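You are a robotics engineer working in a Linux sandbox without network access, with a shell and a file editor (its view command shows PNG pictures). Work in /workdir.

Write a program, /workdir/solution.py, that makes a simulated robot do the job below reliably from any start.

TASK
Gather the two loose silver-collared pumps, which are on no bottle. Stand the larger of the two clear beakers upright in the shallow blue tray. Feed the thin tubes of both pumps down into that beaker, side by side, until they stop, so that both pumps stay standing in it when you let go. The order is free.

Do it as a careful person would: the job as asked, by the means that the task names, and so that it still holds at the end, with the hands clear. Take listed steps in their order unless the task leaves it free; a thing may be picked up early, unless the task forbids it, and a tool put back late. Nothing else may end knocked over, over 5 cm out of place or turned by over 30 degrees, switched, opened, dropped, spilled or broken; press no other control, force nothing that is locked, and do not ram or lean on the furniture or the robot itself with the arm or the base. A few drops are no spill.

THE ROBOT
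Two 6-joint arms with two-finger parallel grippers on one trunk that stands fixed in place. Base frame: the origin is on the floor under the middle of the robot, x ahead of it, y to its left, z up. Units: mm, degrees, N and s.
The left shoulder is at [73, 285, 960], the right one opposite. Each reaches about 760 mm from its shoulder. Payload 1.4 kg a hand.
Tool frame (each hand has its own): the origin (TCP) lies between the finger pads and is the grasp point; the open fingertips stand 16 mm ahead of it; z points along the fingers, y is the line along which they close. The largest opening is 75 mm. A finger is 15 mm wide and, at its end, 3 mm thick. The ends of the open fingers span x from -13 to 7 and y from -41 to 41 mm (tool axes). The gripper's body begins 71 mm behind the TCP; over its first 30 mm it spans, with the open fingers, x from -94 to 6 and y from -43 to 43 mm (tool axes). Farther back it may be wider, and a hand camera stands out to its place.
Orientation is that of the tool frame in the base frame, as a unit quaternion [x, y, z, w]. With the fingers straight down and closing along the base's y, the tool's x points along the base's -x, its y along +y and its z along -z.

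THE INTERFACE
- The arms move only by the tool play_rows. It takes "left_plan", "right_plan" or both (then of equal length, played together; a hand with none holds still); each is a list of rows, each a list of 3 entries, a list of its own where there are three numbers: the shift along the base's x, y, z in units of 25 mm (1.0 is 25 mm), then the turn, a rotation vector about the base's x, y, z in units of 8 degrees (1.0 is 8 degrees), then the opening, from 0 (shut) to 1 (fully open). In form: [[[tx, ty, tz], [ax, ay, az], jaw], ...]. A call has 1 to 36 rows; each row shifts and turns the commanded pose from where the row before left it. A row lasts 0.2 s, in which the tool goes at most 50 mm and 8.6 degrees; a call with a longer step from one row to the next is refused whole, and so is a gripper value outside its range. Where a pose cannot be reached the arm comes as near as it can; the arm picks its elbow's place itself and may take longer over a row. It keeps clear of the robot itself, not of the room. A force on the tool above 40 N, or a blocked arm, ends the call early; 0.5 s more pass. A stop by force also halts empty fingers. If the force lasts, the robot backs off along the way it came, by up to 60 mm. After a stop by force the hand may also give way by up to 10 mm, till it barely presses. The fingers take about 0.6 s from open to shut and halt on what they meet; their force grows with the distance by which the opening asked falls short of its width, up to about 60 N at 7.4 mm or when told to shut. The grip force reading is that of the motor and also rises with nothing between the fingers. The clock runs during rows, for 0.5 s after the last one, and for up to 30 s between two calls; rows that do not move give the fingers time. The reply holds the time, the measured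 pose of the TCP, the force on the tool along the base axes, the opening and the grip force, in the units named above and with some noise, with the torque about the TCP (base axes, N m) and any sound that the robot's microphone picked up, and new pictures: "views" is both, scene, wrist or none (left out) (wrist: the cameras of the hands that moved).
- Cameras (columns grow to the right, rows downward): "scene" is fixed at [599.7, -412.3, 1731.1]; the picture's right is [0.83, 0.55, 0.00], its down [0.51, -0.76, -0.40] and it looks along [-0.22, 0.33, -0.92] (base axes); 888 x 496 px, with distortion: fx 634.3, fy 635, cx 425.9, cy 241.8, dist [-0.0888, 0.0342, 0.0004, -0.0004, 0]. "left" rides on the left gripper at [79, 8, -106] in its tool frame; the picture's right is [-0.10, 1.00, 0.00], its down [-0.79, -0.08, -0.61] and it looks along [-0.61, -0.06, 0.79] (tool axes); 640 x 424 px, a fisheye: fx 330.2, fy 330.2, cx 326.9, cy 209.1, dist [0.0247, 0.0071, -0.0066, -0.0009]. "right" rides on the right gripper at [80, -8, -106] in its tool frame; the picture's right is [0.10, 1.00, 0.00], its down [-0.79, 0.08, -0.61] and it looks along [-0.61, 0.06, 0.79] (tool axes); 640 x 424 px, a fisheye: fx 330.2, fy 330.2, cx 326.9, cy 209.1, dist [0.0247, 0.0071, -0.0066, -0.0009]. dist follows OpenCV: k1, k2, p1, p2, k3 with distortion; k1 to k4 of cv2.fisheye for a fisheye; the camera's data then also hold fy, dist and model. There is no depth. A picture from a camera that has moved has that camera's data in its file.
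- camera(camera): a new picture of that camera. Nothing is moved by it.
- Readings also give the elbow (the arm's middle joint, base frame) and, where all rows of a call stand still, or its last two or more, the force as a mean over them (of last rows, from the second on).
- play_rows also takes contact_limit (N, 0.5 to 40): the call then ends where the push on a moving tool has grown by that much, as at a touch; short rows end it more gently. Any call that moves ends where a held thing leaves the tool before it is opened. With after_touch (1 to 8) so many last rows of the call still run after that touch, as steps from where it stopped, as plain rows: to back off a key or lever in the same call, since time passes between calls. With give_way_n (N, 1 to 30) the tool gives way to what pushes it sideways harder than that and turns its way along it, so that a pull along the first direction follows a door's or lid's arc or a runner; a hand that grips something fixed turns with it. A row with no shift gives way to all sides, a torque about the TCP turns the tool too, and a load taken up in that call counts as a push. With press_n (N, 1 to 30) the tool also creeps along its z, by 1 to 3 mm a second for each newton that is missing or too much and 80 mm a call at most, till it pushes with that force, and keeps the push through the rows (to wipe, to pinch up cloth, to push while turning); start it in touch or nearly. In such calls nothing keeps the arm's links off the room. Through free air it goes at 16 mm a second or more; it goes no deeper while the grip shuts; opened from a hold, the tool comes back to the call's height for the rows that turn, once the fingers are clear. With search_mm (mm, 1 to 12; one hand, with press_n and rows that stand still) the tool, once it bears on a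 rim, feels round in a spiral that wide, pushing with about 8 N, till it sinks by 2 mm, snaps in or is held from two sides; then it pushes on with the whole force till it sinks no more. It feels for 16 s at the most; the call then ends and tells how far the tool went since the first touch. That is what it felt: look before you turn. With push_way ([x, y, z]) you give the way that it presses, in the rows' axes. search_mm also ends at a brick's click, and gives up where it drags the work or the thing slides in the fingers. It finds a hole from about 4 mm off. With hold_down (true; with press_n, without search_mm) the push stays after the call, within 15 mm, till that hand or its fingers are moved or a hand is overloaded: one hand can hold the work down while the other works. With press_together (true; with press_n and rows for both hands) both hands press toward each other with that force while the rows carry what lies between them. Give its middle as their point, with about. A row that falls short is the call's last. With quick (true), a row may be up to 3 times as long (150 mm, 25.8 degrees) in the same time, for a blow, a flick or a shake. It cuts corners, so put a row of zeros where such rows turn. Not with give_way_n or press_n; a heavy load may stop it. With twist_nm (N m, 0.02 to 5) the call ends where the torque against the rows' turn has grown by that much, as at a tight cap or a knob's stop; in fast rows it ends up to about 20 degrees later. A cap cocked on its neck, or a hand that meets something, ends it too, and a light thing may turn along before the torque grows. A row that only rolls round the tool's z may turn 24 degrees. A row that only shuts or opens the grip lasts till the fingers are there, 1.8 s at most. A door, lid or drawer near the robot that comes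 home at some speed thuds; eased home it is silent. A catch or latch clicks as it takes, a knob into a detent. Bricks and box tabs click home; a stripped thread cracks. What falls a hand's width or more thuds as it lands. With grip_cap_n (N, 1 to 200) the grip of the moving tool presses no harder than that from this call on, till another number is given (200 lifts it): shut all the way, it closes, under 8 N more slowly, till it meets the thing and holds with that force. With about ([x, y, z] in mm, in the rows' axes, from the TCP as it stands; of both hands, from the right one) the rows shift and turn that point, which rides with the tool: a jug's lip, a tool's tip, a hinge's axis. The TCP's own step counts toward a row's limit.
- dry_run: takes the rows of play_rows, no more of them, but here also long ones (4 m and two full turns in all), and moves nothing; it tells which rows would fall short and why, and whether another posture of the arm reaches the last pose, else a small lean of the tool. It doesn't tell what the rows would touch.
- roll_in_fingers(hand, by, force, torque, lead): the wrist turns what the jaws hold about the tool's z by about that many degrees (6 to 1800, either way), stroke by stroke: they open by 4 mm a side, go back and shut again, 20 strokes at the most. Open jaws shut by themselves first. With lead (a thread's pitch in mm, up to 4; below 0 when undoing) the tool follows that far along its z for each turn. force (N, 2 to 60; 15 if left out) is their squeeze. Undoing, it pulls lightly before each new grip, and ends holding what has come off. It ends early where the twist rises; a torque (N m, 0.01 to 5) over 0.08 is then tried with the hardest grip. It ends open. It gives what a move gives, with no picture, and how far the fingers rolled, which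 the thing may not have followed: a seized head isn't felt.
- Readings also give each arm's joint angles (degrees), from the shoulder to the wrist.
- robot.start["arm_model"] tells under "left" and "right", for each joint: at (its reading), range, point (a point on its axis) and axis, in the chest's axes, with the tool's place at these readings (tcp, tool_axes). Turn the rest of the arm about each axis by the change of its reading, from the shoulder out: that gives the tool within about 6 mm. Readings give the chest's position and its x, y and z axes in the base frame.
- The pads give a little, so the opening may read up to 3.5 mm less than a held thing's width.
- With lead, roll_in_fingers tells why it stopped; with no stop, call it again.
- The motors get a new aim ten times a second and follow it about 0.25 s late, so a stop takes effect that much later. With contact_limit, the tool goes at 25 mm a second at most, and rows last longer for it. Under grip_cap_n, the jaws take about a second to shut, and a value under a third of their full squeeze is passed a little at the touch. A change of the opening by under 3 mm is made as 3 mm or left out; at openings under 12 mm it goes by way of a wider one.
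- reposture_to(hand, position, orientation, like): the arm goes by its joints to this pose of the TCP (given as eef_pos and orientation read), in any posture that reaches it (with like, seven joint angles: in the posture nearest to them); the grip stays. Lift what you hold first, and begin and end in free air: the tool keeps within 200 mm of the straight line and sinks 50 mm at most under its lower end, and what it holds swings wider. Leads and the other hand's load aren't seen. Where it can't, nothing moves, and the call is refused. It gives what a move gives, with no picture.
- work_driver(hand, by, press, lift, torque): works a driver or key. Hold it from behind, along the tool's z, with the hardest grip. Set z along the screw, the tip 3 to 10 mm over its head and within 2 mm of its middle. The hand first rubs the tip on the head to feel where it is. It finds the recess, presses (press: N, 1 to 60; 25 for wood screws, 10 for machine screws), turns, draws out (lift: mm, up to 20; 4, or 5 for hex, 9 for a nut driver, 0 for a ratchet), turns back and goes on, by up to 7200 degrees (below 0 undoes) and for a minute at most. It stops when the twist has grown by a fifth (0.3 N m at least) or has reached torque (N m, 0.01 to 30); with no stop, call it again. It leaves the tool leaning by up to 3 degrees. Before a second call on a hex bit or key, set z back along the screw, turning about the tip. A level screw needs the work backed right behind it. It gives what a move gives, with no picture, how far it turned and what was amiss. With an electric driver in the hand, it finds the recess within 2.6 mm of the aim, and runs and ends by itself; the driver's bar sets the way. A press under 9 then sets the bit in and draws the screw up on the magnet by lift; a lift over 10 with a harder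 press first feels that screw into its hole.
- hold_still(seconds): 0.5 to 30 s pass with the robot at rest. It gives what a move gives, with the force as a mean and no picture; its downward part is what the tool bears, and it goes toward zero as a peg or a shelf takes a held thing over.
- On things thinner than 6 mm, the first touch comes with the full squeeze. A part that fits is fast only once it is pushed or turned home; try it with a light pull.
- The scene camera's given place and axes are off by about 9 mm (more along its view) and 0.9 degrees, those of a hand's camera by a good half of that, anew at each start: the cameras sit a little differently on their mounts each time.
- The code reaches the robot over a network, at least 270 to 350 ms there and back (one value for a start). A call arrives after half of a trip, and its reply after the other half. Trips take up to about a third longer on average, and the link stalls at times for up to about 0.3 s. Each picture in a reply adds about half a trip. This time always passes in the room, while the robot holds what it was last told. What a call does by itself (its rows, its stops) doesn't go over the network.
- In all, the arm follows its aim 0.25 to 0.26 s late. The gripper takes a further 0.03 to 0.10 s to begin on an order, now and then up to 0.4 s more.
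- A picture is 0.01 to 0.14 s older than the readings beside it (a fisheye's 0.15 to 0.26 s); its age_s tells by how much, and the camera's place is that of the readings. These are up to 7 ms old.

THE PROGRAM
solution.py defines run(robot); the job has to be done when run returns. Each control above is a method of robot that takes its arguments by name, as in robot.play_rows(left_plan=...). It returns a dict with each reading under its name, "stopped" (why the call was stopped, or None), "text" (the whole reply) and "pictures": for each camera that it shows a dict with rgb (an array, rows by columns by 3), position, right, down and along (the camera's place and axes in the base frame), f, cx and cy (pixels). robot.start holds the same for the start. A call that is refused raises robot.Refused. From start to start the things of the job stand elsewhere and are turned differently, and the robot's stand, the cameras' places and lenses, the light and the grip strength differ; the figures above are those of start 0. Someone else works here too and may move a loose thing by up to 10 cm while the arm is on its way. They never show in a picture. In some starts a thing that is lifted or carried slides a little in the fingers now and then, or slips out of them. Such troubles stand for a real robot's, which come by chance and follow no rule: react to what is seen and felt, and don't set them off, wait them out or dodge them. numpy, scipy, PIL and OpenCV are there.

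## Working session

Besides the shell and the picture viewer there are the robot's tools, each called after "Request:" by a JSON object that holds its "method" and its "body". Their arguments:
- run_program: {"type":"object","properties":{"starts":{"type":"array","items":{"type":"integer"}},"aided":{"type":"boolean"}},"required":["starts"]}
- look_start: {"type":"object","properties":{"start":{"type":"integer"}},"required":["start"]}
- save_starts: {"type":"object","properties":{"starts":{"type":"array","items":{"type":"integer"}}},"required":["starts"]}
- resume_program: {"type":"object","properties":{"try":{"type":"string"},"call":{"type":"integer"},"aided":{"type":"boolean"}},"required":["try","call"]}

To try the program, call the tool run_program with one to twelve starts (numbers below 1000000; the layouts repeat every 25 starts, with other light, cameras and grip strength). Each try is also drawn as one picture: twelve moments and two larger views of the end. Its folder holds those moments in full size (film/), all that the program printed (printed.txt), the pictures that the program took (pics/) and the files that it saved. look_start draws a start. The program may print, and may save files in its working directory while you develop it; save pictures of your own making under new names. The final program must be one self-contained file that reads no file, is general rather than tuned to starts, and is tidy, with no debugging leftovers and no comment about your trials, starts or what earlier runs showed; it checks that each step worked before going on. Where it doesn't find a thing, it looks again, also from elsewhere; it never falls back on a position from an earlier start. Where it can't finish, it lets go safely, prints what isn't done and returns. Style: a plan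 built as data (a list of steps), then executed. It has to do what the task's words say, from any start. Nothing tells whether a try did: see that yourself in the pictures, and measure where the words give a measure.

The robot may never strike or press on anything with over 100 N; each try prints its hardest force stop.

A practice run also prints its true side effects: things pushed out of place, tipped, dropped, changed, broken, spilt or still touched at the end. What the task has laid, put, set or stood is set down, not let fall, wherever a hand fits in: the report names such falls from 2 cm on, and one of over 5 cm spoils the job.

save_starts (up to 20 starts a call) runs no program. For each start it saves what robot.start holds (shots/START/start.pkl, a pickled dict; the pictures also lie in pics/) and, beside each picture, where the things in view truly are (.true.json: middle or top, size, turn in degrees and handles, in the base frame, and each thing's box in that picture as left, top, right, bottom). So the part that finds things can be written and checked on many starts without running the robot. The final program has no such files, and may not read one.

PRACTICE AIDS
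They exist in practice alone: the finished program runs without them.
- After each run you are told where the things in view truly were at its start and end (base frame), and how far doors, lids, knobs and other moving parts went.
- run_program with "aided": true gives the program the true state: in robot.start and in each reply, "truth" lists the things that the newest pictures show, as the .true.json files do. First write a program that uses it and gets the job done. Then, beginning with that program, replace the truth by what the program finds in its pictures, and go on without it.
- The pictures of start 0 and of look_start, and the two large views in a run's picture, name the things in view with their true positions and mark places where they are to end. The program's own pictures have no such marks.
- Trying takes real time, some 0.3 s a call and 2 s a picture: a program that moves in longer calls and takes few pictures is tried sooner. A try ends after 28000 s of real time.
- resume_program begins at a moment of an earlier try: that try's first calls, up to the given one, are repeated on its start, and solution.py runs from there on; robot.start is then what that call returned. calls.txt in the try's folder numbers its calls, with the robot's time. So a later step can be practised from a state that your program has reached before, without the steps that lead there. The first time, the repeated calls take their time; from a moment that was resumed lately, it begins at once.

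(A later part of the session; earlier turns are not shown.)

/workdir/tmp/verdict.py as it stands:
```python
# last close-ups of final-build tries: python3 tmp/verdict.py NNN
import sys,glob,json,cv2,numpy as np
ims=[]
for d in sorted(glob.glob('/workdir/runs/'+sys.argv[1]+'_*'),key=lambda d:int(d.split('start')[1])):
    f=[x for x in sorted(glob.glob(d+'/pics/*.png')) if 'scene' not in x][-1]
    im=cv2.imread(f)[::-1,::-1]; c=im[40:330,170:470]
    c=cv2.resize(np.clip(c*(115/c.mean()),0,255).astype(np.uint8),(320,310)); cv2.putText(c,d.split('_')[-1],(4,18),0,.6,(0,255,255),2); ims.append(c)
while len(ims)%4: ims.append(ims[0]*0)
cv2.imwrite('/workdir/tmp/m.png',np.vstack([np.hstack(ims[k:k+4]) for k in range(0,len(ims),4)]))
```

Request:
{"method": "run_program", "body": {"starts": [77,78,81,88,89,92,94,95,96,97,98,99]}}

```text
start 77: the program ran to its end; ended at 487 s after 157 calls; force stops 0; side effects: none; picture: runs/025_start77/film.png
truly, at the start (base frame, mm): large beaker middle [549.0, -243.0, 824.0], turned 0.0 degrees; pump tray top [530.0, 10.0, 784.0], turned 0.0 degrees; spare treatment pump middle [518.0, -150.0, 793.0], turned -90.0 degrees; beaker top [549.0, -243.0, 784.0], turned 0.0 degrees; spare treatment pump middle [453.0, 160.0, 793.0], turned 90.0 degrees; first spare pump head middle [445.0, -150.0, 793.0], slid to -0.0 (shut 0.0, open 5.0); second spare pump head middle [525.0, 160.0, 793.0], slid to -0.0 (shut 0.0, open 5.0); pump tray middle [530.0, 10.0, 791.0], turned 0.0 degrees; round bottle middle [717.0, 111.0, 799.0], turned 2.0 degrees
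truly, at the end (base frame, mm): large beaker middle [539.0, 12.0, 828.0], turned -1.0 degrees; pump tray top [530.0, 10.0, 784.0], turned 0.0 degrees; spare treatment pump middle [544.0, 18.0, 845.0], turned 88.0 degrees; beaker top [539.0, 12.0, 788.0], turned -1.0 degrees; spare treatment pump middle [539.0, 5.0, 846.0], turned -16.0 degrees
truly, parts that move: first spare pump head slides from 0 (shut) to 5 (open) mm: -0 at the start, -0 to -0 on the way, -0 at the end; second spare pump head slides from 0 (shut) to 5 (open) mm: -0 at the start, -0 to -0 on the way, -0 at the end; clear lotion sample bottle pump head slides from 0 (shut) to 5 (open) mm: -0 at the start, -0 to -0 on the way, -0 at the end; clear round bottle pump head slides from 0 (shut) to 5 (open) mm: -0 at the start, -0 to -0 on the way, -0 at the end; clear square bottle pump head slides from 0 (shut) to 5 (open) mm: -0 at the start, -0 to -0 on the way, -0 at the end
The job is done.

start 78: the program ran to its end; ended at 470 s after 151 calls; force stops 0; side effects: none; picture: runs/025_start78/film.png
truly, at the start (base frame, mm): large beaker middle [584.0, -295.0, 824.0], turned 10.0 degrees; pump tray top [530.0, -40.0, 784.0], turned 0.0 degrees; spare treatment pump middle [518.0, -200.0, 793.0], turned -90.0 degrees; beaker top [584.0, -295.0, 784.0], turned 10.0 degrees; spare treatment pump middle [453.0, 110.0, 793.0], turned 90.0 degrees; first spare pump head middle [445.0, -200.0, 793.0], slid to -0.0 (shut 0.0, open 5.0); pump tray middle [530.0, -40.0, 791.0], turned 0.0 degrees; second spare pump head middle [525.0, 110.0, 793.0], slid to -0.0 (shut 0.0, open 5.0)
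truly, at the end (base frame, mm): large beaker middle [540.0, -41.0, 828.0], turned -1.0 degrees; pump tray top [530.0, -40.0, 784.0], turned 0.0 degrees; spare treatment pump middle [539.0, -31.0, 845.0], turned 64.0 degrees; beaker top [540.0, -41.0, 788.0], turned -1.0 degrees; spare treatment pump middle [543.0, -48.0, 846.0], turned -59.0 degrees
truly, parts that move: first spare pump head slides from 0 (shut) to 5 (open) mm: -0 at the start, -0 to -0 on the way, -0 at the end; second spare pump head slides from 0 (shut) to 5 (open) mm: -0 at the start, -0 to -0 on the way, -0 at the end; clear lotion sample bottle pump head slides from 0 (shut) to 5 (open) mm: -0 at the start, -0 to -0 on the way, -0 at the end; clear round bottle pump head slides from 0 (shut) to 5 (open) mm: -0 at the start, -0 to -0 on the way, -0 at the end; clear square bottle pump head slides from 0 (shut) to 5 (open) mm: -0 at the start, -0 to -0 on the way, -0 at the end
The job is done.

start 81: the program ran to its end; ended at 488 s after 161 calls; force stops 0; side effects: none; picture: runs/025_start81/film.png
truly, at the start (base frame, mm): large beaker middle [507.0, -234.0, 824.0], turned -13.0 degrees; pump tray top [461.0, -7.0, 784.0], turned -177.0 degrees; spare treatment pump middle [468.0, -150.0, 793.0], turned -90.0 degrees; beaker top [507.0, -234.0, 784.0], turned -13.0 degrees; spare treatment pump middle [403.0, 160.0, 793.0], turned 90.0 degrees; pump tray middle [461.0, -7.0, 791.0], turned -177.0 degrees; first spare pump head middle [395.0, -150.0, 793.0], slid to -0.0 (shut 0.0, open 5.0); second spare pump head middle [475.0, 160.0, 793.0], slid to -0.0 (shut 0.0, open 5.0); round bottle middle [667.0, 111.0, 799.0], turned 2.0 degrees
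truly, at the end (base frame, mm): large beaker middle [465.0, -10.0, 828.0], turned -18.0 degrees; pump tray top [461.0, -7.0, 784.0], turned -177.0 degrees; spare treatment pump middle [466.0, -2.0, 846.0], turned 100.0 degrees; beaker top [465.0, -10.0, 788.0], turned -18.0 degrees; spare treatment pump middle [469.0, -11.0, 846.0], turned -64.0 degrees
truly, parts that move: first spare pump head slides from 0 (shut) to 5 (open) mm: -0 at the start, -0 to -0 on the way, -0 at the end; second spare pump head slides from 0 (shut) to 5 (open) mm: -0 at the start, -0 to -0 on the way, -0 at the end; clear square bottle pump head slides from 0 (shut) to 5 (open) mm: -0 at the start, -0 to -0 on the way, -0 at the end; clear lotion sample bottle pump head slides from 0 (shut) to 5 (open) mm: -0 at the start, -0 to -0 on the way, -0 at the end; clear round bottle pump head slides from 0 (shut) to 5 (open) mm: -0 at the start, -0 to -0 on the way, -0 at the end
Setback: the beaker is not where it was
The job is done.

start 88: the program ran to its end; ended at 456 s after 153 calls; force stops 0; side effects: none; picture: runs/025_start88/film.png
truly, at the start (base frame, mm): large beaker middle [518.0, -197.0, 824.0], turned -5.0 degrees; pump tray top [480.0, 60.0, 784.0], turned 0.0 degrees; spare treatment pump middle [468.0, -100.0, 793.0], turned -90.0 degrees; beaker top [518.0, -197.0, 784.0], turned -5.0 degrees; spare treatment pump middle [403.0, 210.0, 793.0], turned 90.0 degrees; second spare pump head middle [475.0, 210.0, 793.0], slid to -0.0 (shut 0.0, open 5.0); pump tray middle [480.0, 60.0, 791.0], turned 0.0 degrees; first spare pump head middle [395.0, -100.0, 793.0], slid to -0.0 (shut 0.0, open 5.0); round bottle middle [667.0, 161.0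, 799.0], turned 2.0 degrees; round bottle middle [705.0, 161.0, 799.0], turned 2.0 degrees; round bottle middle [708.0, 16.0, 799.0], turned 103.0 degrees
truly, at the end (base frame, mm): large beaker middle [485.0, 61.0, 828.0], turned -2.0 degrees; pump tray top [480.0, 60.0, 784.0], turned 0.0 degrees; spare treatment pump middle [490.0, 65.0, 846.0], turned 55.0 degrees; beaker top [485.0, 61.0, 788.0], turned -2.0 degrees; spare treatment pump middle [482.0, 59.0, 847.0], turned -42.0 degrees; first spare pump head middle [500.0, 97.0, 910.0], slid to -0.0 (shut 0.0, open 5.0); overcap middle [653.0, 485.0, 914.0], turned -78.0 degrees; clear square bottle pump head middle [653.0, 485.0, 916.0], slid to -0.0 (shut 0.0, open 5.0); short treatment pump middle [653.0, 485.0, 848.0], turned -78.0 degrees
truly, parts that move: second spare pump head slides from 0 (shut) to 5 (open) mm: -0 at the start, -0 to -0 on the way, -0 at the end; first spare pump head slides from 0 (shut) to 5 (open) mm: -0 at the start, -0 to -0 on the way, -0 at the end; clear square bottle pump head slides from 0 (shut) to 5 (open) mm: -0 at the start, -0 to -0 on the way, -0 at the end; clear lotion sample bottle pump head slides from 0 (shut) to 5 (open) mm: -0 at the start, -0 to -0 on the way, -0 at the end; clear round bottle pump head slides from 0 (shut) to 5 (open) mm: -0 at the start, -0 to -0 on the way, -0 at the end
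The job is done.

start 89: the program ran to its end; ended at 394 s after 124 calls; force stops 0; side effects: none; picture: runs/025_start89/film.png
truly, at the start (base frame, mm): large beaker middle [476.0, -234.0, 824.0], turned -63.0 degrees; pump tray top [407.0, 7.0, 784.0], turned -90.0 degrees; spare treatment pump middle [418.0, -150.0, 793.0], turned -90.0 degrees; beaker top [476.0, -234.0, 784.0], turned -63.0 degrees; spare treatment pump middle [353.0, 160.0, 793.0], turned 90.0 degrees; second spare pump head middle [425.0, 160.0, 793.0], slid to -0.0 (shut 0.0, open 5.0); pump tray middle [407.0, 7.0, 791.0], turned -90.0 degrees; first spare pump head middle [345.0, -150.0, 793.0], slid to -0.0 (shut 0.0, open 5.0); round bottle middle [617.0, 111.0, 799.0], turned 2.0 degrees; round bottle middle [655.0, 111.0, 799.0], turned 2.0 degrees; round bottle middle [658.0, -34.0, 799.0], turned 103.0 degrees; round bottle middle [693.0, 112.0, 799.0], turned 1.0 degrees; stirring paddle middle [585.0, -660.0, 784.0], turned -87.0 degrees; overcap middle [603.0, 435.0, 914.0], turned -78.0 degrees; clear square bottle pump head middle [603.0, 435.0, 916.0], slid to -0.0 (shut 0.0, open 5.0); round bottle middle [730.0, 114.0, 799.0], turned -179.0 degrees
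truly, at the end (base frame, mm): large beaker middle [413.0, 8.0, 828.0], turned -71.0 degrees; pump tray top [407.0, 7.0, 784.0], turned -90.0 degrees; spare treatment pump middle [430.0, 15.0, 846.0], turned -30.0 degrees; beaker top [413.0, 8.0, 788.0], turned -71.0 degrees; spare treatment pump middle [414.0, 6.0, 846.0], turned -34.0 degrees; overcap middle [603.0, 435.0, 914.0], turned -78.0 degrees; clear square bottle pump head middle [603.0, 435.0, 916.0], slid to -0.0 (shut 0.0, open 5.0); short treatment pump middle [603.0, 435.0, 848.0], turned -78.0 degrees; square bottle middle [603.0, 435.0, 838.0], turned -78.0 degrees; second spare pump head middle [424.0, -30.0, 908.0], slid to -0.0 (shut 0.0, open 5.0)
truly, parts that move: second spare pump head slides from 0 (shut) to 5 (open) mm: -0 at the start, -0 to -0 on the way, -0 at the end; first spare pump head slides from 0 (shut) to 5 (open) mm: -0 at the start, -0 to -0 on the way, -0 at the end; clear square bottle pump head slides from 0 (shut) to 5 (open) mm: -0 at the start, -0 to -0 on the way, -0 at the end; clear lotion sample bottle pump head slides from 0 (shut) to 5 (open) mm: -0 at the start, -0 to -0 on the way, -0 at the end; clear round bottle pump head slides from 0 (shut) to 5 (open) mm: -0 at the start, -0 to -0 on the way, -0 at the end
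The job is done.

start 92: the program ran to its end; ended at 496 s after 163 calls; force stops 0; side effects: none; picture: runs/025_start92/film.png
truly, at the start (base frame, mm): large beaker middle [459.0, -261.0, 824.0], turned 36.0 degrees; pump tray top [430.0, 10.0, 784.0], turned 0.0 degrees; spare treatment pump middle [418.0, -150.0, 793.0], turned -90.0 degrees; beaker top [459.0, -261.0, 784.0], turned 36.0 degrees; spare treatment pump middle [353.0, 160.0, 793.0], turned 90.0 degrees; first spare pump head middle [345.0, -150.0, 793.0], slid to -0.0 (shut 0.0, open 5.0); pump tray middle [430.0, 10.0, 791.0], turned 0.0 degrees; second spare pump head middle [425.0, 160.0, 793.0], slid to -0.0 (shut 0.0, open 5.0); round bottle middle [617.0, 111.0, 799.0], turned 2.0 degrees; round bottle middle [658.0, -34.0, 799.0], turned 103.0 degrees; round bottle middle [655.0, 111.0, 799.0], turned 2.0 degrees
truly, at the end (base frame, mm): large beaker middle [433.0, 12.0, 828.0], turned 35.0 degrees; pump tray top [430.0, 10.0, 784.0], turned 0.0 degrees; spare treatment pump middle [436.0, 19.0, 845.0], turned 102.0 degrees; beaker top [433.0, 12.0, 788.0], turned 35.0 degrees; spare treatment pump middle [445.0, 9.0, 846.0], turned -71.0 degrees; overcap middle [603.0, 435.0, 914.0], turned -78.0 degrees; clear square bottle pump head middle [603.0, 435.0, 916.0], slid to -0.0 (shut 0.0, open 5.0); first spare pump head middle [456.0, 58.0, 903.0], slid to -0.0 (shut 0.0, open 5.0); short treatment pump middle [603.0, 435.0, 848.0], turned -78.0 degrees; square bottle middle [603.0, 435.0, 838.0], turned -78.0 degrees
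truly, parts that move: first spare pump head slides from 0 (shut) to 5 (open) mm: -0 at the start, -0 to -0 on the way, -0 at the end; second spare pump head slides from 0 (shut) to 5 (open) mm: -0 at the start, -0 to -0 on the way, -0 at the end; clear square bottle pump head slides from 0 (shut) to 5 (open) mm: -0 at the start, -0 to -0 on the way, -0 at the end; clear lotion sample bottle pump head slides from 0 (shut) to 5 (open) mm: -0 at the start, -0 to -0 on the way, -0 at the end; clear round bottle pump head slides from 0 (shut) to 5 (open) mm: -0 at the start, -0 to -0 on the way, -0 at the end
Setback: the beaker is not where it was
The job is done.

start 94: the program ran to its end; ended at 482 s after 162 calls; force stops 0; side effects: none; picture: runs/025_start94/film.png
truly, at the start (base frame, mm): large beaker middle [539.0, -292.0, 824.0], turned 92.0 degrees; pump tray top [530.0, -40.0, 784.0], turned 0.0 degrees; spare treatment pump middle [518.0, -200.0, 793.0], turned -90.0 degrees; beaker top [539.0, -292.0, 784.0], turned 92.0 degrees; spare treatment pump middle [453.0, 110.0, 793.0], turned 90.0 degrees; first spare pump head middle [445.0, -200.0, 793.0], slid to -0.0 (shut 0.0, open 5.0); pump tray middle [530.0, -40.0, 791.0], turned 0.0 degrees; second spare pump head middle [525.0, 110.0, 793.0], slid to -0.0 (shut 0.0, open 5.0)
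truly, at the end (base frame, mm): large beaker middle [537.0, -37.0, 828.0], turned 83.0 degrees; pump tray top [530.0, -40.0, 784.0], turned 0.0 degrees; spare treatment pump middle [533.0, -28.0, 846.0], turned 83.0 degrees; beaker top [537.0, -37.0, 788.0], turned 83.0 degrees; spare treatment pump middle [539.0, -46.0, 844.0], turned -57.0 degrees
truly, parts that move: first spare pump head slides from 0 (shut) to 5 (open) mm: -0 at the start, -0 to -0 on the way, -0 at the end; second spare pump head slides from 0 (shut) to 5 (open) mm: -0 at the start, -0 to -0 on the way, -0 at the end; clear lotion sample bottle pump head slides from 0 (shut) to 5 (open) mm: -0 at the start, -0 to -0 on the way, -0 at the end; clear round bottle pump head slides from 0 (shut) to 5 (open) mm: -0 at the start, -0 to -0 on the way, -0 at the end; clear square bottle pump head slides from 0 (shut) to 5 (open) mm: -0 at the start, -0 to -0 on the way, -0 at the end
Setback: the beaker is not where it was
The job is done.

start 95: the program ran to its end; ended at 462 s after 153 calls; force stops 0; side effects: none; picture: runs/025_start95/film.png
truly, at the start (base frame, mm): large beaker middle [467.0, -173.0, 824.0], turned 178.0 degrees; pump tray top [405.0, 55.0, 784.0], turned -5.0 degrees; spare treatment pump middle [418.0, -100.0, 793.0], turned -90.0 degrees; beaker top [467.0, -173.0, 784.0], turned 178.0 degrees; spare treatment pump middle [353.0, 210.0, 793.0], turned 90.0 degrees; first spare pump head middle [345.0, -100.0, 793.0], slid to -0.0 (shut 0.0, open 5.0); pump tray middle [405.0, 55.0, 791.0], turned -5.0 degrees; second spare pump head middle [425.0, 210.0, 793.0], slid to -0.0 (shut 0.0, open 5.0); round bottle middle [617.0, 161.0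, 799.0], turned 2.0 degrees; round bottle middle [658.0, 16.0, 799.0], turned 103.0 degrees; round bottle middle [655.0, 161.0, 799.0], turned 2.0 degrees; drip tray middle [675.0, -345.0, 791.0], turned -90.0 degrees; round bottle middle [693.0, 162.0, 799.0], turned 1.0 degrees; overcap middle [727.0, -397.0, 927.0], turned -90.0 degrees; clear lotion sample bottle pump head middle [727.0, -397.0, 929.0], slid to -0.0 (shut 0.0, open 5.0); treatment pump middle [668.0, 19.0, 799.0], turned 103.0 degrees
truly, at the end (base frame, mm): large beaker middle [409.0, 57.0, 828.0], turned -180.0 degrees; pump tray top [405.0, 55.0, 784.0], turned -5.0 degrees; spare treatment pump middle [403.0, 63.0, 846.0], turned 84.0 degrees; beaker top [409.0, 57.0, 788.0], turned -180.0 degrees; spare treatment pump middle [415.0, 54.0, 846.0], turned -60.0 degrees; first spare pump head middle [416.0, 96.0, 910.0], slid to -0.0 (shut 0.0, open 5.0); overcap middle [603.0, 485.0, 914.0], turned -78.0 degrees; clear square bottle pump head middle [603.0, 485.0, 916.0], slid to -0.0 (shut 0.0, open 5.0); short treatment pump middle [603.0, 485.0, 848.0], turned -78.0 degrees; square bottle middle [603.0, 485.0, 838.0], turned -78.0 degrees
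truly, parts that move: first spare pump head slides from 0 (shut) to 5 (open) mm: -0 at the start, -0 to -0 on the way, -0 at the end; second spare pump head slides from 0 (shut) to 5 (open) mm: -0 at the start, -0 to -0 on the way, -0 at the end; clear lotion sample bottle pump head slides from 0 (shut) to 5 (open) mm: -0 at the start, -0 to -0 on the way, -0 at the end; clear square bottle pump head slides from 0 (shut) to 5 (open) mm: -0 at the start, -0 to -0 on the way, -0 at the end; clear round bottle pump head slides from 0 (shut) to 5 (open) mm: -0 at the start, -0 to -0 on the way, -0 at the end
The job is done.

start 96: the program ran to its end; ended at 481 s after 154 calls; force stops 0; side effects: none; picture: runs/025_start96/film.png
truly, at the start (base frame, mm): large beaker middle [504.0, -239.0, 824.0], turned -93.0 degrees; pump tray top [430.0, 27.0, 784.0], turned 177.0 degrees; spare treatment pump middle [418.0, -150.0, 793.0], turned -90.0 degrees; beaker top [504.0, -239.0, 784.0], turned -93.0 degrees; spare treatment pump middle [353.0, 160.0, 793.0], turned 90.0 degrees; pump tray middle [430.0, 27.0, 791.0], turned 177.0 degrees; second spare pump head middle [425.0, 160.0, 793.0], slid to -0.0 (shut 0.0, open 5.0); first spare pump head middle [345.0, -150.0, 793.0], slid to -0.0 (shut 0.0, open 5.0); round bottle middle [617.0, 111.0, 799.0], turned 2.0 degrees; round bottle middle [658.0, -34.0, 799.0], turned 103.0 degrees; round bottle middle [655.0, 111.0, 799.0], turned 2.0 degrees; stirring paddle middle [585.0, -660.0, 784.0], turned -87.0 degrees
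truly, at the end (base frame, mm): large beaker middle [434.0, 30.0, 828.0], turned -95.0 degrees; pump tray top [430.0, 27.0, 784.0], turned 177.0 degrees; spare treatment pump middle [433.0, 32.0, 846.0], turned 104.0 degrees; beaker top [434.0, 30.0, 788.0], turned -95.0 degrees; spare treatment pump middle [438.0, 29.0, 846.0], turned -69.0 degrees; overcap middle [603.0, 435.0, 914.0], turned -78.0 degrees; clear square bottle pump head middle [603.0, 435.0, 916.0], slid to -0.0 (shut 0.0, open 5.0); first spare pump head middle [438.0, 68.0, 909.0], slid to -0.0 (shut 0.0, open 5.0); short treatment pump middle [603.0, 435.0, 848.0], turned -78.0 degrees; square bottle middle [603.0, 435.0, 838.0], turned -78.0 degrees; second spare pump head middle [447.0, -5.0, 909.0], slid to -0.0 (shut 0.0, open 5.0)
truly, parts that move: second spare pump head slides from 0 (shut) to 5 (open) mm: -0 at the start, -0 to -0 on the way, -0 at the end; first spare pump head slides from 0 (shut) to 5 (open) mm: -0 at the start, -0 to -0 on the way, -0 at the end; clear square bottle pump head slides from 0 (shut) to 5 (open) mm: -0 at the start, -0 to -0 on the way, -0 at the end; clear lotion sample bottle pump head slides from 0 (shut) to 5 (open) mm: -0 at the start, -0 to -0 on the way, -0 at the end; clear round bottle pump head slides from 0 (shut) to 5 (open) mm: -0 at the start, -0 to -0 on the way, -0 at the end
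The job is done.

start 97: the program ran to its end; ended at 476 s after 161 calls; force stops 0; side effects: none; picture: runs/025_start97/film.png
truly, at the start (base frame, mm): large beaker middle [535.0, -181.0, 824.0], turned 166.0 degrees; pump tray top [477.0, 80.0, 784.0], turned 2.0 degrees; spare treatment pump middle [468.0, -100.0, 793.0], turned -90.0 degrees; beaker top [535.0, -181.0, 784.0], turned 166.0 degrees; spare treatment pump middle [403.0, 210.0, 793.0], turned 90.0 degrees; first spare pump head middle [395.0, -100.0, 793.0], slid to -0.0 (shut 0.0, open 5.0); pump tray middle [477.0, 80.0, 791.0], turned 2.0 degrees; second spare pump head middle [475.0, 210.0, 793.0], slid to -0.0 (shut 0.0, open 5.0)
truly, at the end (base frame, mm): large beaker middle [487.0, 79.0, 828.0], turned 161.0 degrees; pump tray top [477.0, 80.0, 784.0], turned 2.0 degrees; spare treatment pump middle [486.0, 88.0, 845.0], turned 71.0 degrees; beaker top [487.0, 79.0, 788.0], turned 161.0 degrees; spare treatment pump middle [488.0, 77.0, 847.0], turned -59.0 degrees; first spare pump head middle [493.0, 130.0, 904.0], slid to -0.0 (shut 0.0, open 5.0)
truly, parts that move: first spare pump head slides from 0 (shut) to 5 (open) mm: -0 at the start, -0 to -0 on the way, -0 at the end; second spare pump head slides from 0 (shut) to 5 (open) mm: -0 at the start, -0 to -0 on the way, -0 at the end; clear square bottle pump head slides from 0 (shut) to 5 (open) mm: -0 at the start, -0 to -0 on the way, -0 at the end; clear lotion sample bottle pump head slides from 0 (shut) to 5 (open) mm: -0 at the start, -0 to -0 on the way, -0 at the end; clear round bottle pump head slides from 0 (shut) to 5 (open) mm: -0 at the start, -0 to -0 on the way, -0 at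 the end
The job is done.

start 98: the program ran to its end; ended at 455 s after 149 calls; force stops 0; side effects: none; picture: runs/025_start98/film.png
truly, at the start (base frame, mm): large beaker middle [466.0, -216.0, 824.0], turned 97.0 degrees; pump tray top [430.0, 60.0, 784.0], turned 0.0 degrees; spare treatment pump middle [418.0, -100.0, 793.0], turned -90.0 degrees; beaker top [466.0, -216.0, 784.0], turned 97.0 degrees; spare treatment pump middle [353.0, 210.0, 793.0], turned 90.0 degrees; pump tray middle [430.0, 60.0, 791.0], turned 0.0 degrees; first spare pump head middle [345.0, -100.0, 793.0], slid to -0.0 (shut 0.0, open 5.0); second spare pump head middle [425.0, 210.0, 793.0], slid to -0.0 (shut 0.0, open 5.0); round bottle middle [617.0, 161.0, 799.0], turned 2.0 degrees; stirring paddle middle [585.0, -610.0, 784.0], turned -87.0 degrees; round bottle middle [658.0, 16.0, 799.0], turned 103.0 degrees; round bottle middle [655.0, 161.0, 799.0], turned 2.0 degrees
truly, at the end (base frame, mm): large beaker middle [436.0, 58.0, 828.0], turned 95.0 degrees; pump tray top [430.0, 60.0, 784.0], turned 0.0 degrees; spare treatment pump middle [439.0, 59.0, 846.0], turned 110.0 degrees; beaker top [436.0, 58.0, 788.0], turned 95.0 degrees; spare treatment pump middle [438.0, 50.0, 845.0], turned -59.0 degrees; first spare pump head middle [445.0, 95.0, 909.0], slid to -0.0 (shut 0.0, open 5.0); overcap middle [603.0, 485.0, 914.0], turned -78.0 degrees; clear square bottle pump head middle [603.0, 485.0, 916.0], slid to -0.0 (shut 0.0, open 5.0); short treatment pump middle [603.0, 485.0, 848.0], turned -78.0 degrees; square bottle middle [603.0, 485.0, 838.0], turned -78.0 degrees
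truly, parts that move: first spare pump head slides from 0 (shut) to 5 (open) mm: -0 at the start, -0 to -0 on the way, -0 at the end; second spare pump head slides from 0 (shut) to 5 (open) mm: -0 at the start, -0 to -0 on the way, -0 at the end; clear square bottle pump head slides from 0 (shut) to 5 (open) mm: -0 at the start, -0 to -0 on the way, -0 at the end; clear lotion sample bottle pump head slides from 0 (shut) to 5 (open) mm: -0 at the start, -0 to -0 on the way, -0 at the end; clear round bottle pump head slides from 0 (shut) to 5 (open) mm: -0 at the start, -0 to -0 on the way, -0 at the end
The job is done.

start 99: the program ran to its end; ended at 507 s after 164 calls; force stops 0; side effects: none; picture: runs/025_start99/film.png
truly, at the start (base frame, mm): large beaker middle [587.0, -288.0, 824.0], turned 148.0 degrees; pump tray top [551.0, -43.0, 784.0], turned -2.0 degrees; spare treatment pump middle [518.0, -200.0, 793.0], turned -90.0 degrees; beaker top [587.0, -288.0, 784.0], turned 148.0 degrees; spare treatment pump middle [453.0, 110.0, 793.0], turned 90.0 degrees; first spare pump head middle [445.0, -200.0, 793.0], slid to -0.0 (shut 0.0, open 5.0); second spare pump head middle [525.0, 110.0, 793.0], slid to -0.0 (shut 0.0, open 5.0); pump tray middle [551.0, -43.0, 791.0], turned -2.0 degrees
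truly, at the end (base frame, mm): large beaker middle [557.0, -42.0, 828.0], turned 127.0 degrees; pump tray top [551.0, -43.0, 784.0], turned -2.0 degrees; spare treatment pump middle [554.0, -39.0, 847.0], turned 89.0 degrees; beaker top [557.0, -42.0, 788.0], turned 127.0 degrees; spare treatment pump middle [558.0, -44.0, 847.0], turned -44.0 degrees
truly, parts that move: first spare pump head slides from 0 (shut) to 5 (open) mm: -0 at the start, -0 to -0 on the way, -0 at the end; second spare pump head slides from 0 (shut) to 5 (open) mm: -0 at the start, -0 to -0 on the way, -0 at the end; clear lotion sample bottle pump head slides from 0 (shut) to 5 (open) mm: -0 at the start, -0 to -0 on the way, -0 at the end; clear square bottle pump head slides from 0 (shut) to 5 (open) mm: -0 at the start, -0 to -0 on the way, -0 at the end; clear round bottle pump head slides from 0 (shut) to 5 (open) mm: -0 at the start, -0 to -0 on the way, -0 at the end
Setback: the beaker is not where it was
The job is done.
```

```bash
cd /workdir; python3 tmp/verdict.py 025; md5sum solution.py runs/025_start77/solution.py
```

```text
b6c5b53c65f8c72196096c0fbb873f29  solution.py
b6c5b53c65f8c72196096c0fbb873f29  runs/025_start77/solution.py
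```

View /workdir/tmp/m.png

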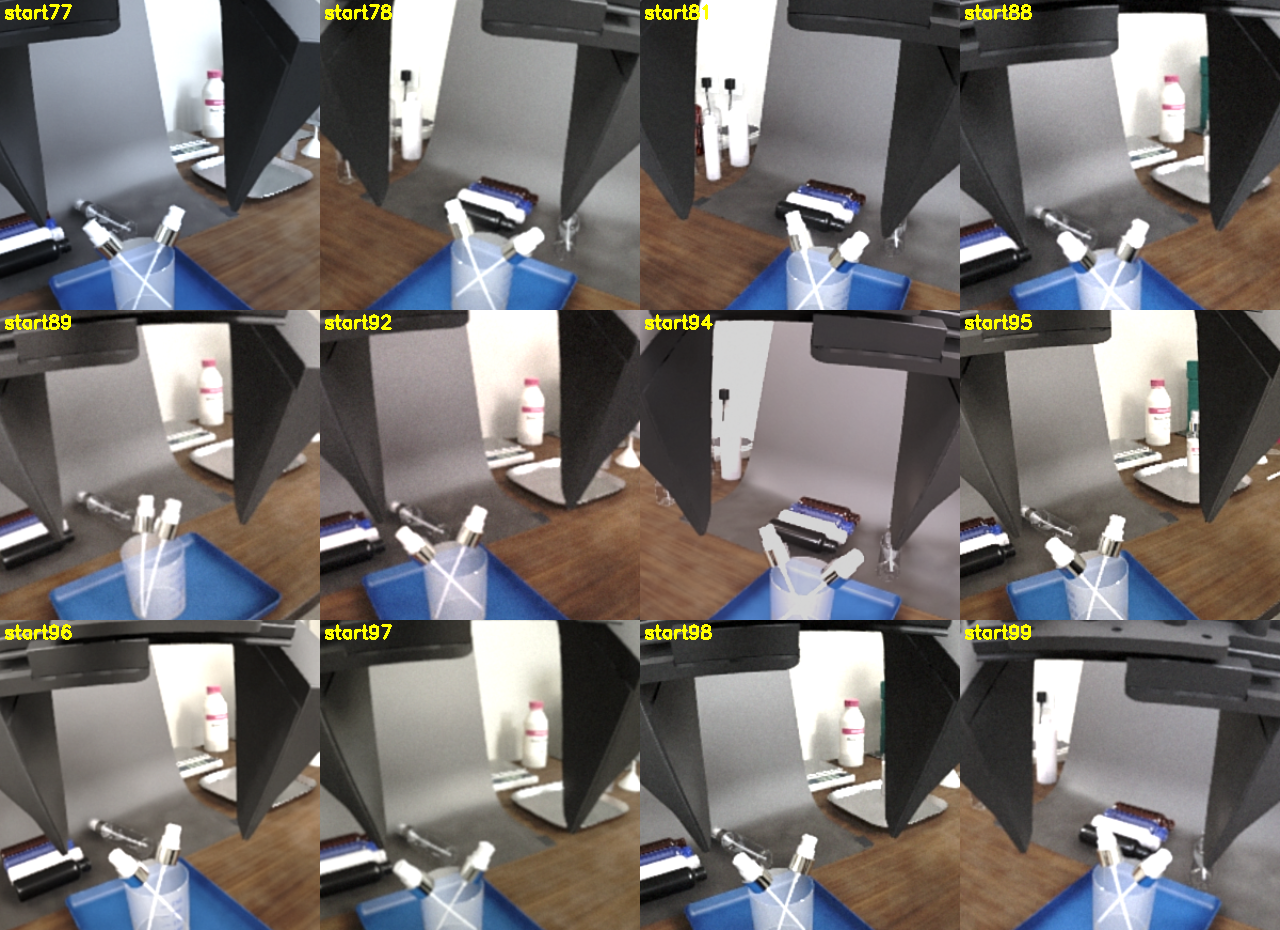

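Request:
{"method": "run_program", "body": {"starts": [75,76,79,80,82,83,84]}}

```text
start 75: the program ran to its end; ended at 448 s after 146 calls; force stops 0; side effects: none; picture: runs/026_start75/film.png
truly, at the start (base frame, mm): large beaker middle [502.0, -284.0, 824.0], turned 2.0 degrees; pump tray top [481.0, -52.0, 784.0], turned 174.0 degrees; spare treatment pump middle [468.0, -200.0, 793.0], turned -90.0 degrees; beaker top [502.0, -284.0, 784.0], turned 2.0 degrees; spare treatment pump middle [403.0, 110.0, 793.0], turned 90.0 degrees; pump tray middle [481.0, -52.0, 791.0], turned 174.0 degrees; second spare pump head middle [475.0, 110.0, 793.0], slid to -0.0 (shut 0.0, open 5.0); first spare pump head middle [395.0, -200.0, 793.0], slid to -0.0 (shut 0.0, open 5.0); round bottle middle [667.0, 61.0, 799.0], turned 2.0 degrees
truly, at the end (base frame, mm): large beaker middle [485.0, -52.0, 828.0], turned 1.0 degrees; pump tray top [481.0, -52.0, 784.0], turned 174.0 degrees; spare treatment pump middle [490.0, -45.0, 845.0], turned 95.0 degrees; beaker top [485.0, -52.0, 788.0], turned 1.0 degrees; spare treatment pump middle [485.0, -60.0, 845.0], turned -84.0 degrees; second spare pump head middle [488.0, -102.0, 904.0], slid to -0.0 (shut 0.0, open 5.0); overcap middle [653.0, 385.0, 914.0], turned -78.0 degrees; clear square bottle pump head middle [653.0, 385.0, 916.0], slid to -0.0 (shut 0.0, open 5.0); short treatment pump middle [653.0, 385.0, 848.0], turned -78.0 degrees
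truly, parts that move: second spare pump head slides from 0 (shut) to 5 (open) mm: -0 at the start, -0 to -0 on the way, -0 at the end; first spare pump head slides from 0 (shut) to 5 (open) mm: -0 at the start, -0 to -0 on the way, -0 at the end; clear square bottle pump head slides from 0 (shut) to 5 (open) mm: -0 at the start, -0 to -0 on the way, -0 at the end; clear lotion sample bottle pump head slides from 0 (shut) to 5 (open) mm: -0 at the start, -0 to -0 on the way, -0 at the end; clear round bottle pump head slides from 0 (shut) to 5 (open) mm: -0 at the start, -0 to -0 on the way, -0 at the end
The job is done.

start 76: the program ran to its end; ended at 491 s after 159 calls; force stops 0; side effects: none; picture: runs/026_start76/film.png
truly, at the start (base frame, mm): large beaker middle [525.0, -264.0, 824.0], turned 38.0 degrees; pump tray top [480.0, 10.0, 784.0], turned 0.0 degrees; spare treatment pump middle [468.0, -150.0, 793.0], turned -90.0 degrees; beaker top [525.0, -264.0, 784.0], turned 38.0 degrees; spare treatment pump middle [403.0, 160.0, 793.0], turned 90.0 degrees; first spare pump head middle [395.0, -150.0, 793.0], slid to -0.0 (shut 0.0, open 5.0); pump tray middle [480.0, 10.0, 791.0], turned 0.0 degrees; second spare pump head middle [475.0, 160.0, 793.0], slid to -0.0 (shut 0.0, open 5.0)
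truly, at the end (base frame, mm): large beaker middle [482.0, 15.0, 828.0], turned 39.0 degrees; pump tray top [480.0, 10.0, 784.0], turned 0.0 degrees; spare treatment pump middle [473.0, 20.0, 846.0], turned 89.0 degrees; beaker top [482.0, 15.0, 788.0], turned 39.0 degrees; spare treatment pump middle [485.0, 14.0, 846.0], turned -55.0 degrees; overcap middle [653.0, 435.0, 914.0], turned -78.0 degrees; clear square bottle pump head middle [653.0, 435.0, 916.0], slid to -0.0 (shut 0.0, open 5.0); short treatment pump middle [653.0, 435.0, 848.0], turned -78.0 degrees; second spare pump head middle [493.0, -21.0, 909.0], slid to -0.0 (shut 0.0, open 5.0)
truly, parts that move: first spare pump head slides from 0 (shut) to 5 (open) mm: -0 at the start, -0 to -0 on the way, -0 at the end; second spare pump head slides from 0 (shut) to 5 (open) mm: -0 at the start, -0 to -0 on the way, -0 at the end; clear square bottle pump head slides from 0 (shut) to 5 (open) mm: -0 at the start, -0 to -0 on the way, -0 at the end; clear lotion sample bottle pump head slides from 0 (shut) to 5 (open) mm: -0 at the start, -0 to -0 on the way, -0 at the end; clear round bottle pump head slides from 0 (shut) to 5 (open) mm: -0 at the start, -0 to -0 on the way, -0 at the end
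Setback: the beaker is not where it was
The job is done.

start 79: the program ran to its end; ended at 465 s after 154 calls; force stops 0; side effects: none; picture: runs/026_start79/film.png
truly, at the start (base frame, mm): large beaker middle [565.0, -159.0, 824.0], turned -90.0 degrees; pump tray top [460.0, 10.0, 784.0], turned 178.0 degrees; spare treatment pump middle [468.0, -150.0, 793.0], turned -90.0 degrees; beaker top [565.0, -159.0, 784.0], turned -90.0 degrees; spare treatment pump middle [403.0, 160.0, 793.0], turned 90.0 degrees; first spare pump head middle [395.0, -150.0, 793.0], slid to -0.0 (shut 0.0, open 5.0); pump tray middle [460.0, 10.0, 791.0], turned 178.0 degrees; second spare pump head middle [475.0, 160.0, 793.0], slid to -0.0 (shut 0.0, open 5.0); round bottle middle [667.0, 111.0, 799.0], turned 2.0 degrees
truly, at the end (base frame, mm): large beaker middle [469.0, 5.0, 828.0], turned -91.0 degrees; pump tray top [460.0, 10.0, 784.0], turned 178.0 degrees; spare treatment pump middle [473.0, 12.0, 846.0], turned 111.0 degrees; beaker top [469.0, 5.0, 788.0], turned -91.0 degrees; spare treatment pump middle [473.0, -3.0, 844.0], turned -65.0 degrees
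truly, parts that move: first spare pump head slides from 0 (shut) to 5 (open) mm: -0 at the start, -0 to -0 on the way, -0 at the end; second spare pump head slides from 0 (shut) to 5 (open) mm: -0 at the start, -0 to -0 on the way, -0 at the end; clear square bottle pump head slides from 0 (shut) to 5 (open) mm: -0 at the start, -0 to -0 on the way, -0 at the end; clear round bottle pump head slides from 0 (shut) to 5 (open) mm: -0 at the start, -0 to -0 on the way, -0 at the end; clear lotion sample bottle pump head slides from 0 (shut) to 5 (open) mm: -0 at the start, -0 to -0 on the way, -0 at the end
The job is done.

start 80: the program ran to its end; ended at 468 s after 152 calls; force stops 0; side effects: none; picture: runs/026_start80/film.png
truly, at the start (base frame, mm): large beaker middle [429.0, -282.0, 824.0], turned -80.0 degrees; pump tray top [451.0, -30.0, 784.0], turned 178.0 degrees; spare treatment pump middle [418.0, -200.0, 793.0], turned -90.0 degrees; beaker top [429.0, -282.0, 784.0], turned -80.0 degrees; spare treatment pump middle [353.0, 110.0, 793.0], turned 90.0 degrees; second spare pump head middle [425.0, 110.0, 793.0], slid to -0.0 (shut 0.0, open 5.0); pump tray middle [451.0, -30.0, 791.0], turned 178.0 degrees; first spare pump head middle [345.0, -200.0, 793.0], slid to -0.0 (shut 0.0, open 5.0); round bottle middle [617.0, 61.0, 799.0], turned 2.0 degrees; round bottle middle [655.0, 61.0, 799.0], turned 2.0 degrees; round bottle middle [658.0, -84.0, 799.0], turned 103.0 degrees
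truly, at the end (base frame, mm): large beaker middle [455.0, -29.0, 828.0], turned -77.0 degrees; pump tray top [451.0, -30.0, 784.0], turned 178.0 degrees; spare treatment pump middle [459.0, -23.0, 846.0], turned 104.0 degrees; beaker top [455.0, -29.0, 788.0], turned -77.0 degrees; spare treatment pump middle [456.0, -31.0, 847.0], turned -54.0 degrees; overcap middle [603.0, 385.0, 914.0], turned -78.0 degrees; clear square bottle pump head middle [603.0, 385.0, 916.0], slid to -0.0 (shut 0.0, open 5.0); short treatment pump middle [603.0, 385.0, 848.0], turned -78.0 degrees; second spare pump head middle [463.0, -67.0, 909.0], slid to -0.0 (shut 0.0, open 5.0); square bottle middle [603.0, 385.0, 838.0], turned -78.0 degrees
truly, parts that move: second spare pump head slides from 0 (shut) to 5 (open) mm: -0 at the start, -0 to -0 on the way, -0 at the end; first spare pump head slides from 0 (shut) to 5 (open) mm: -0 at the start, -0 to -0 on the way, -0 at the end; clear square bottle pump head slides from 0 (shut) to 5 (open) mm: -0 at the start, -0 to -0 on the way, -0 at the end; clear lotion sample bottle pump head slides from 0 (shut) to 5 (open) mm: -0 at the start, -0 to -0 on the way, -0 at the end; clear round bottle pump head slides from 0 (shut) to 5 (open) mm: -0 at the start, -0 to -0 on the way, -0 at the end
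The job is done.

start 82: the program ran to its end; ended at 477 s after 158 calls; force stops 0; side effects: none; picture: runs/026_start82/film.png
truly, at the start (base frame, mm): large beaker middle [559.0, -228.0, 824.0], turned 4.0 degrees; pump tray top [480.0, 10.0, 784.0], turned 0.0 degrees; spare treatment pump middle [468.0, -150.0, 793.0], turned -90.0 degrees; beaker top [559.0, -228.0, 784.0], turned 4.0 degrees; spare treatment pump middle [403.0, 160.0, 793.0], turned 90.0 degrees; pump tray middle [480.0, 10.0, 791.0], turned 0.0 degrees; second spare pump head middle [475.0, 160.0, 793.0], slid to -0.0 (shut 0.0, open 5.0); first spare pump head middle [395.0, -150.0, 793.0], slid to -0.0 (shut 0.0, open 5.0); round bottle middle [667.0, 111.0, 799.0], turned 2.0 degrees
truly, at the end (base frame, mm): large beaker middle [483.0, 13.0, 828.0], turned 2.0 degrees; pump tray top [480.0, 10.0, 784.0], turned 0.0 degrees; spare treatment pump middle [477.0, 15.0, 846.0], turned 110.0 degrees; beaker top [483.0, 13.0, 788.0], turned 2.0 degrees; spare treatment pump middle [487.0, 5.0, 845.0], turned -65.0 degrees; overcap middle [653.0, 435.0, 914.0], turned -78.0 degrees; clear square bottle pump head middle [653.0, 435.0, 916.0], slid to -0.0 (shut 0.0, open 5.0); short treatment pump middle [653.0, 435.0, 848.0], turned -78.0 degrees; first spare pump head middle [481.0, 51.0, 909.0], slid to -0.0 (shut 0.0, open 5.0); square bottle middle [653.0, 435.0, 838.0], turned -78.0 degrees
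truly, parts that move: second spare pump head slides from 0 (shut) to 5 (open) mm: -0 at the start, -0 to -0 on the way, -0 at the end; first spare pump head slides from 0 (shut) to 5 (open) mm: -0 at the start, -0 to -0 on the way, -0 at the end; clear square bottle pump head slides from 0 (shut) to 5 (open) mm: -0 at the start, -0 to -0 on the way, -0 at the end; clear lotion sample bottle pump head slides from 0 (shut) to 5 (open) mm: -0 at the start, -0 to -0 on the way, -0 at the end; clear round bottle pump head slides from 0 (shut) to 5 (open) mm: -0 at the start, -0 to -0 on the way, -0 at the end
Setback: the beaker is not where it was
The job is done.

start 83: the program ran to its end; ended at 471 s after 152 calls; force stops 0; side effects: none; picture: runs/026_start83/film.png
truly, at the start (base frame, mm): large beaker middle [520.0, -268.0, 824.0], turned -11.0 degrees; pump tray top [480.0, 10.0, 784.0], turned 0.0 degrees; spare treatment pump middle [468.0, -150.0, 793.0], turned -90.0 degrees; beaker top [520.0, -268.0, 784.0], turned -11.0 degrees; spare treatment pump middle [403.0, 160.0, 793.0], turned 90.0 degrees; pump tray middle [480.0, 10.0, 791.0], turned 0.0 degrees; second spare pump head middle [475.0, 160.0, 793.0], slid to -0.0 (shut 0.0, open 5.0); first spare pump head middle [395.0, -150.0, 793.0], slid to -0.0 (shut 0.0, open 5.0); round bottle middle [667.0, 111.0, 799.0], turned 2.0 degrees
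truly, at the end (base frame, mm): large beaker middle [483.0, 12.0, 828.0], turned -9.0 degrees; pump tray top [480.0, 10.0, 784.0], turned 0.0 degrees; spare treatment pump middle [479.0, 15.0, 846.0], turned 92.0 degrees; beaker top [483.0, 12.0, 788.0], turned -9.0 degrees; spare treatment pump middle [490.0, 8.0, 846.0], turned -60.0 degrees; overcap middle [653.0, 435.0, 914.0], turned -78.0 degrees; clear square bottle pump head middle [653.0, 435.0, 916.0], slid to -0.0 (shut 0.0, open 5.0); short treatment pump middle [653.0, 435.0, 848.0], turned -78.0 degrees
truly, parts that move: second spare pump head slides from 0 (shut) to 5 (open) mm: -0 at the start, -0 to -0 on the way, -0 at the end; first spare pump head slides from 0 (shut) to 5 (open) mm: -0 at the start, -0 to -0 on the way, -0 at the end; clear square bottle pump head slides from 0 (shut) to 5 (open) mm: -0 at the start, -0 to -0 on the way, -0 at the end; clear lotion sample bottle pump head slides from 0 (shut) to 5 (open) mm: -0 at the start, -0 to -0 on the way, -0 at the end; clear round bottle pump head slides from 0 (shut) to 5 (open) mm: -0 at the start, -0 to -0 on the way, -0 at the end
The job is done.

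start 84: the program ran to its end; ended at 475 s after 154 calls; force stops 0; side effects: none; picture: runs/026_start84/film.png
truly, at the start (base frame, mm): large beaker middle [521.0, -270.0, 824.0], turned 78.0 degrees; pump tray top [472.0, -17.0, 784.0], turned -4.0 degrees; spare treatment pump middle [468.0, -150.0, 793.0], turned -90.0 degrees; beaker top [521.0, -270.0, 784.0], turned 78.0 degrees; spare treatment pump middle [403.0, 160.0, 793.0], turned 90.0 degrees; pump tray middle [472.0, -17.0, 791.0], turned -4.0 degrees; second spare pump head middle [475.0, 160.0, 793.0], slid to -0.0 (shut 0.0, open 5.0); first spare pump head middle [395.0, -150.0, 793.0], slid to -0.0 (shut 0.0, open 5.0); round bottle middle [667.0, 111.0, 799.0], turned 2.0 degrees
truly, at the end (base frame, mm): large beaker middle [475.0, -17.0, 828.0], turned 74.0 degrees; pump tray top [472.0, -17.0, 784.0], turned -4.0 degrees; spare treatment pump middle [469.0, -14.0, 847.0], turned 124.0 degrees; beaker top [475.0, -17.0, 788.0], turned 74.0 degrees; spare treatment pump middle [483.0, -20.0, 846.0], turned -67.0 degrees; overcap middle [653.0, 435.0, 914.0], turned -78.0 degrees; clear square bottle pump head middle [653.0, 435.0, 916.0], slid to -0.0 (shut 0.0, open 5.0); second spare pump head middle [487.0, -55.0, 909.0], slid to -0.0 (shut 0.0, open 5.0); first spare pump head middle [482.0, 21.0, 909.0], slid to -0.0 (shut 0.0, open 5.0); short treatment pump middle [653.0, 435.0, 848.0], turned -78.0 degrees
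truly, parts that move: second spare pump head slides from 0 (shut) to 5 (open) mm: -0 at the start, -0 to -0 on the way, -0 at the end; first spare pump head slides from 0 (shut) to 5 (open) mm: -0 at the start, -0 to -0 on the way, -0 at the end; clear square bottle pump head slides from 0 (shut) to 5 (open) mm: -0 at the start, -0 to -0 on the way, -0 at the end; clear lotion sample bottle pump head slides from 0 (shut) to 5 (open) mm: -0 at the start, -0 to -0 on the way, -0 at the end; clear round bottle pump head slides from 0 (shut) to 5 (open) mm: -0 at the start, -0 to -0 on the way, -0 at the end
The job is done.
```

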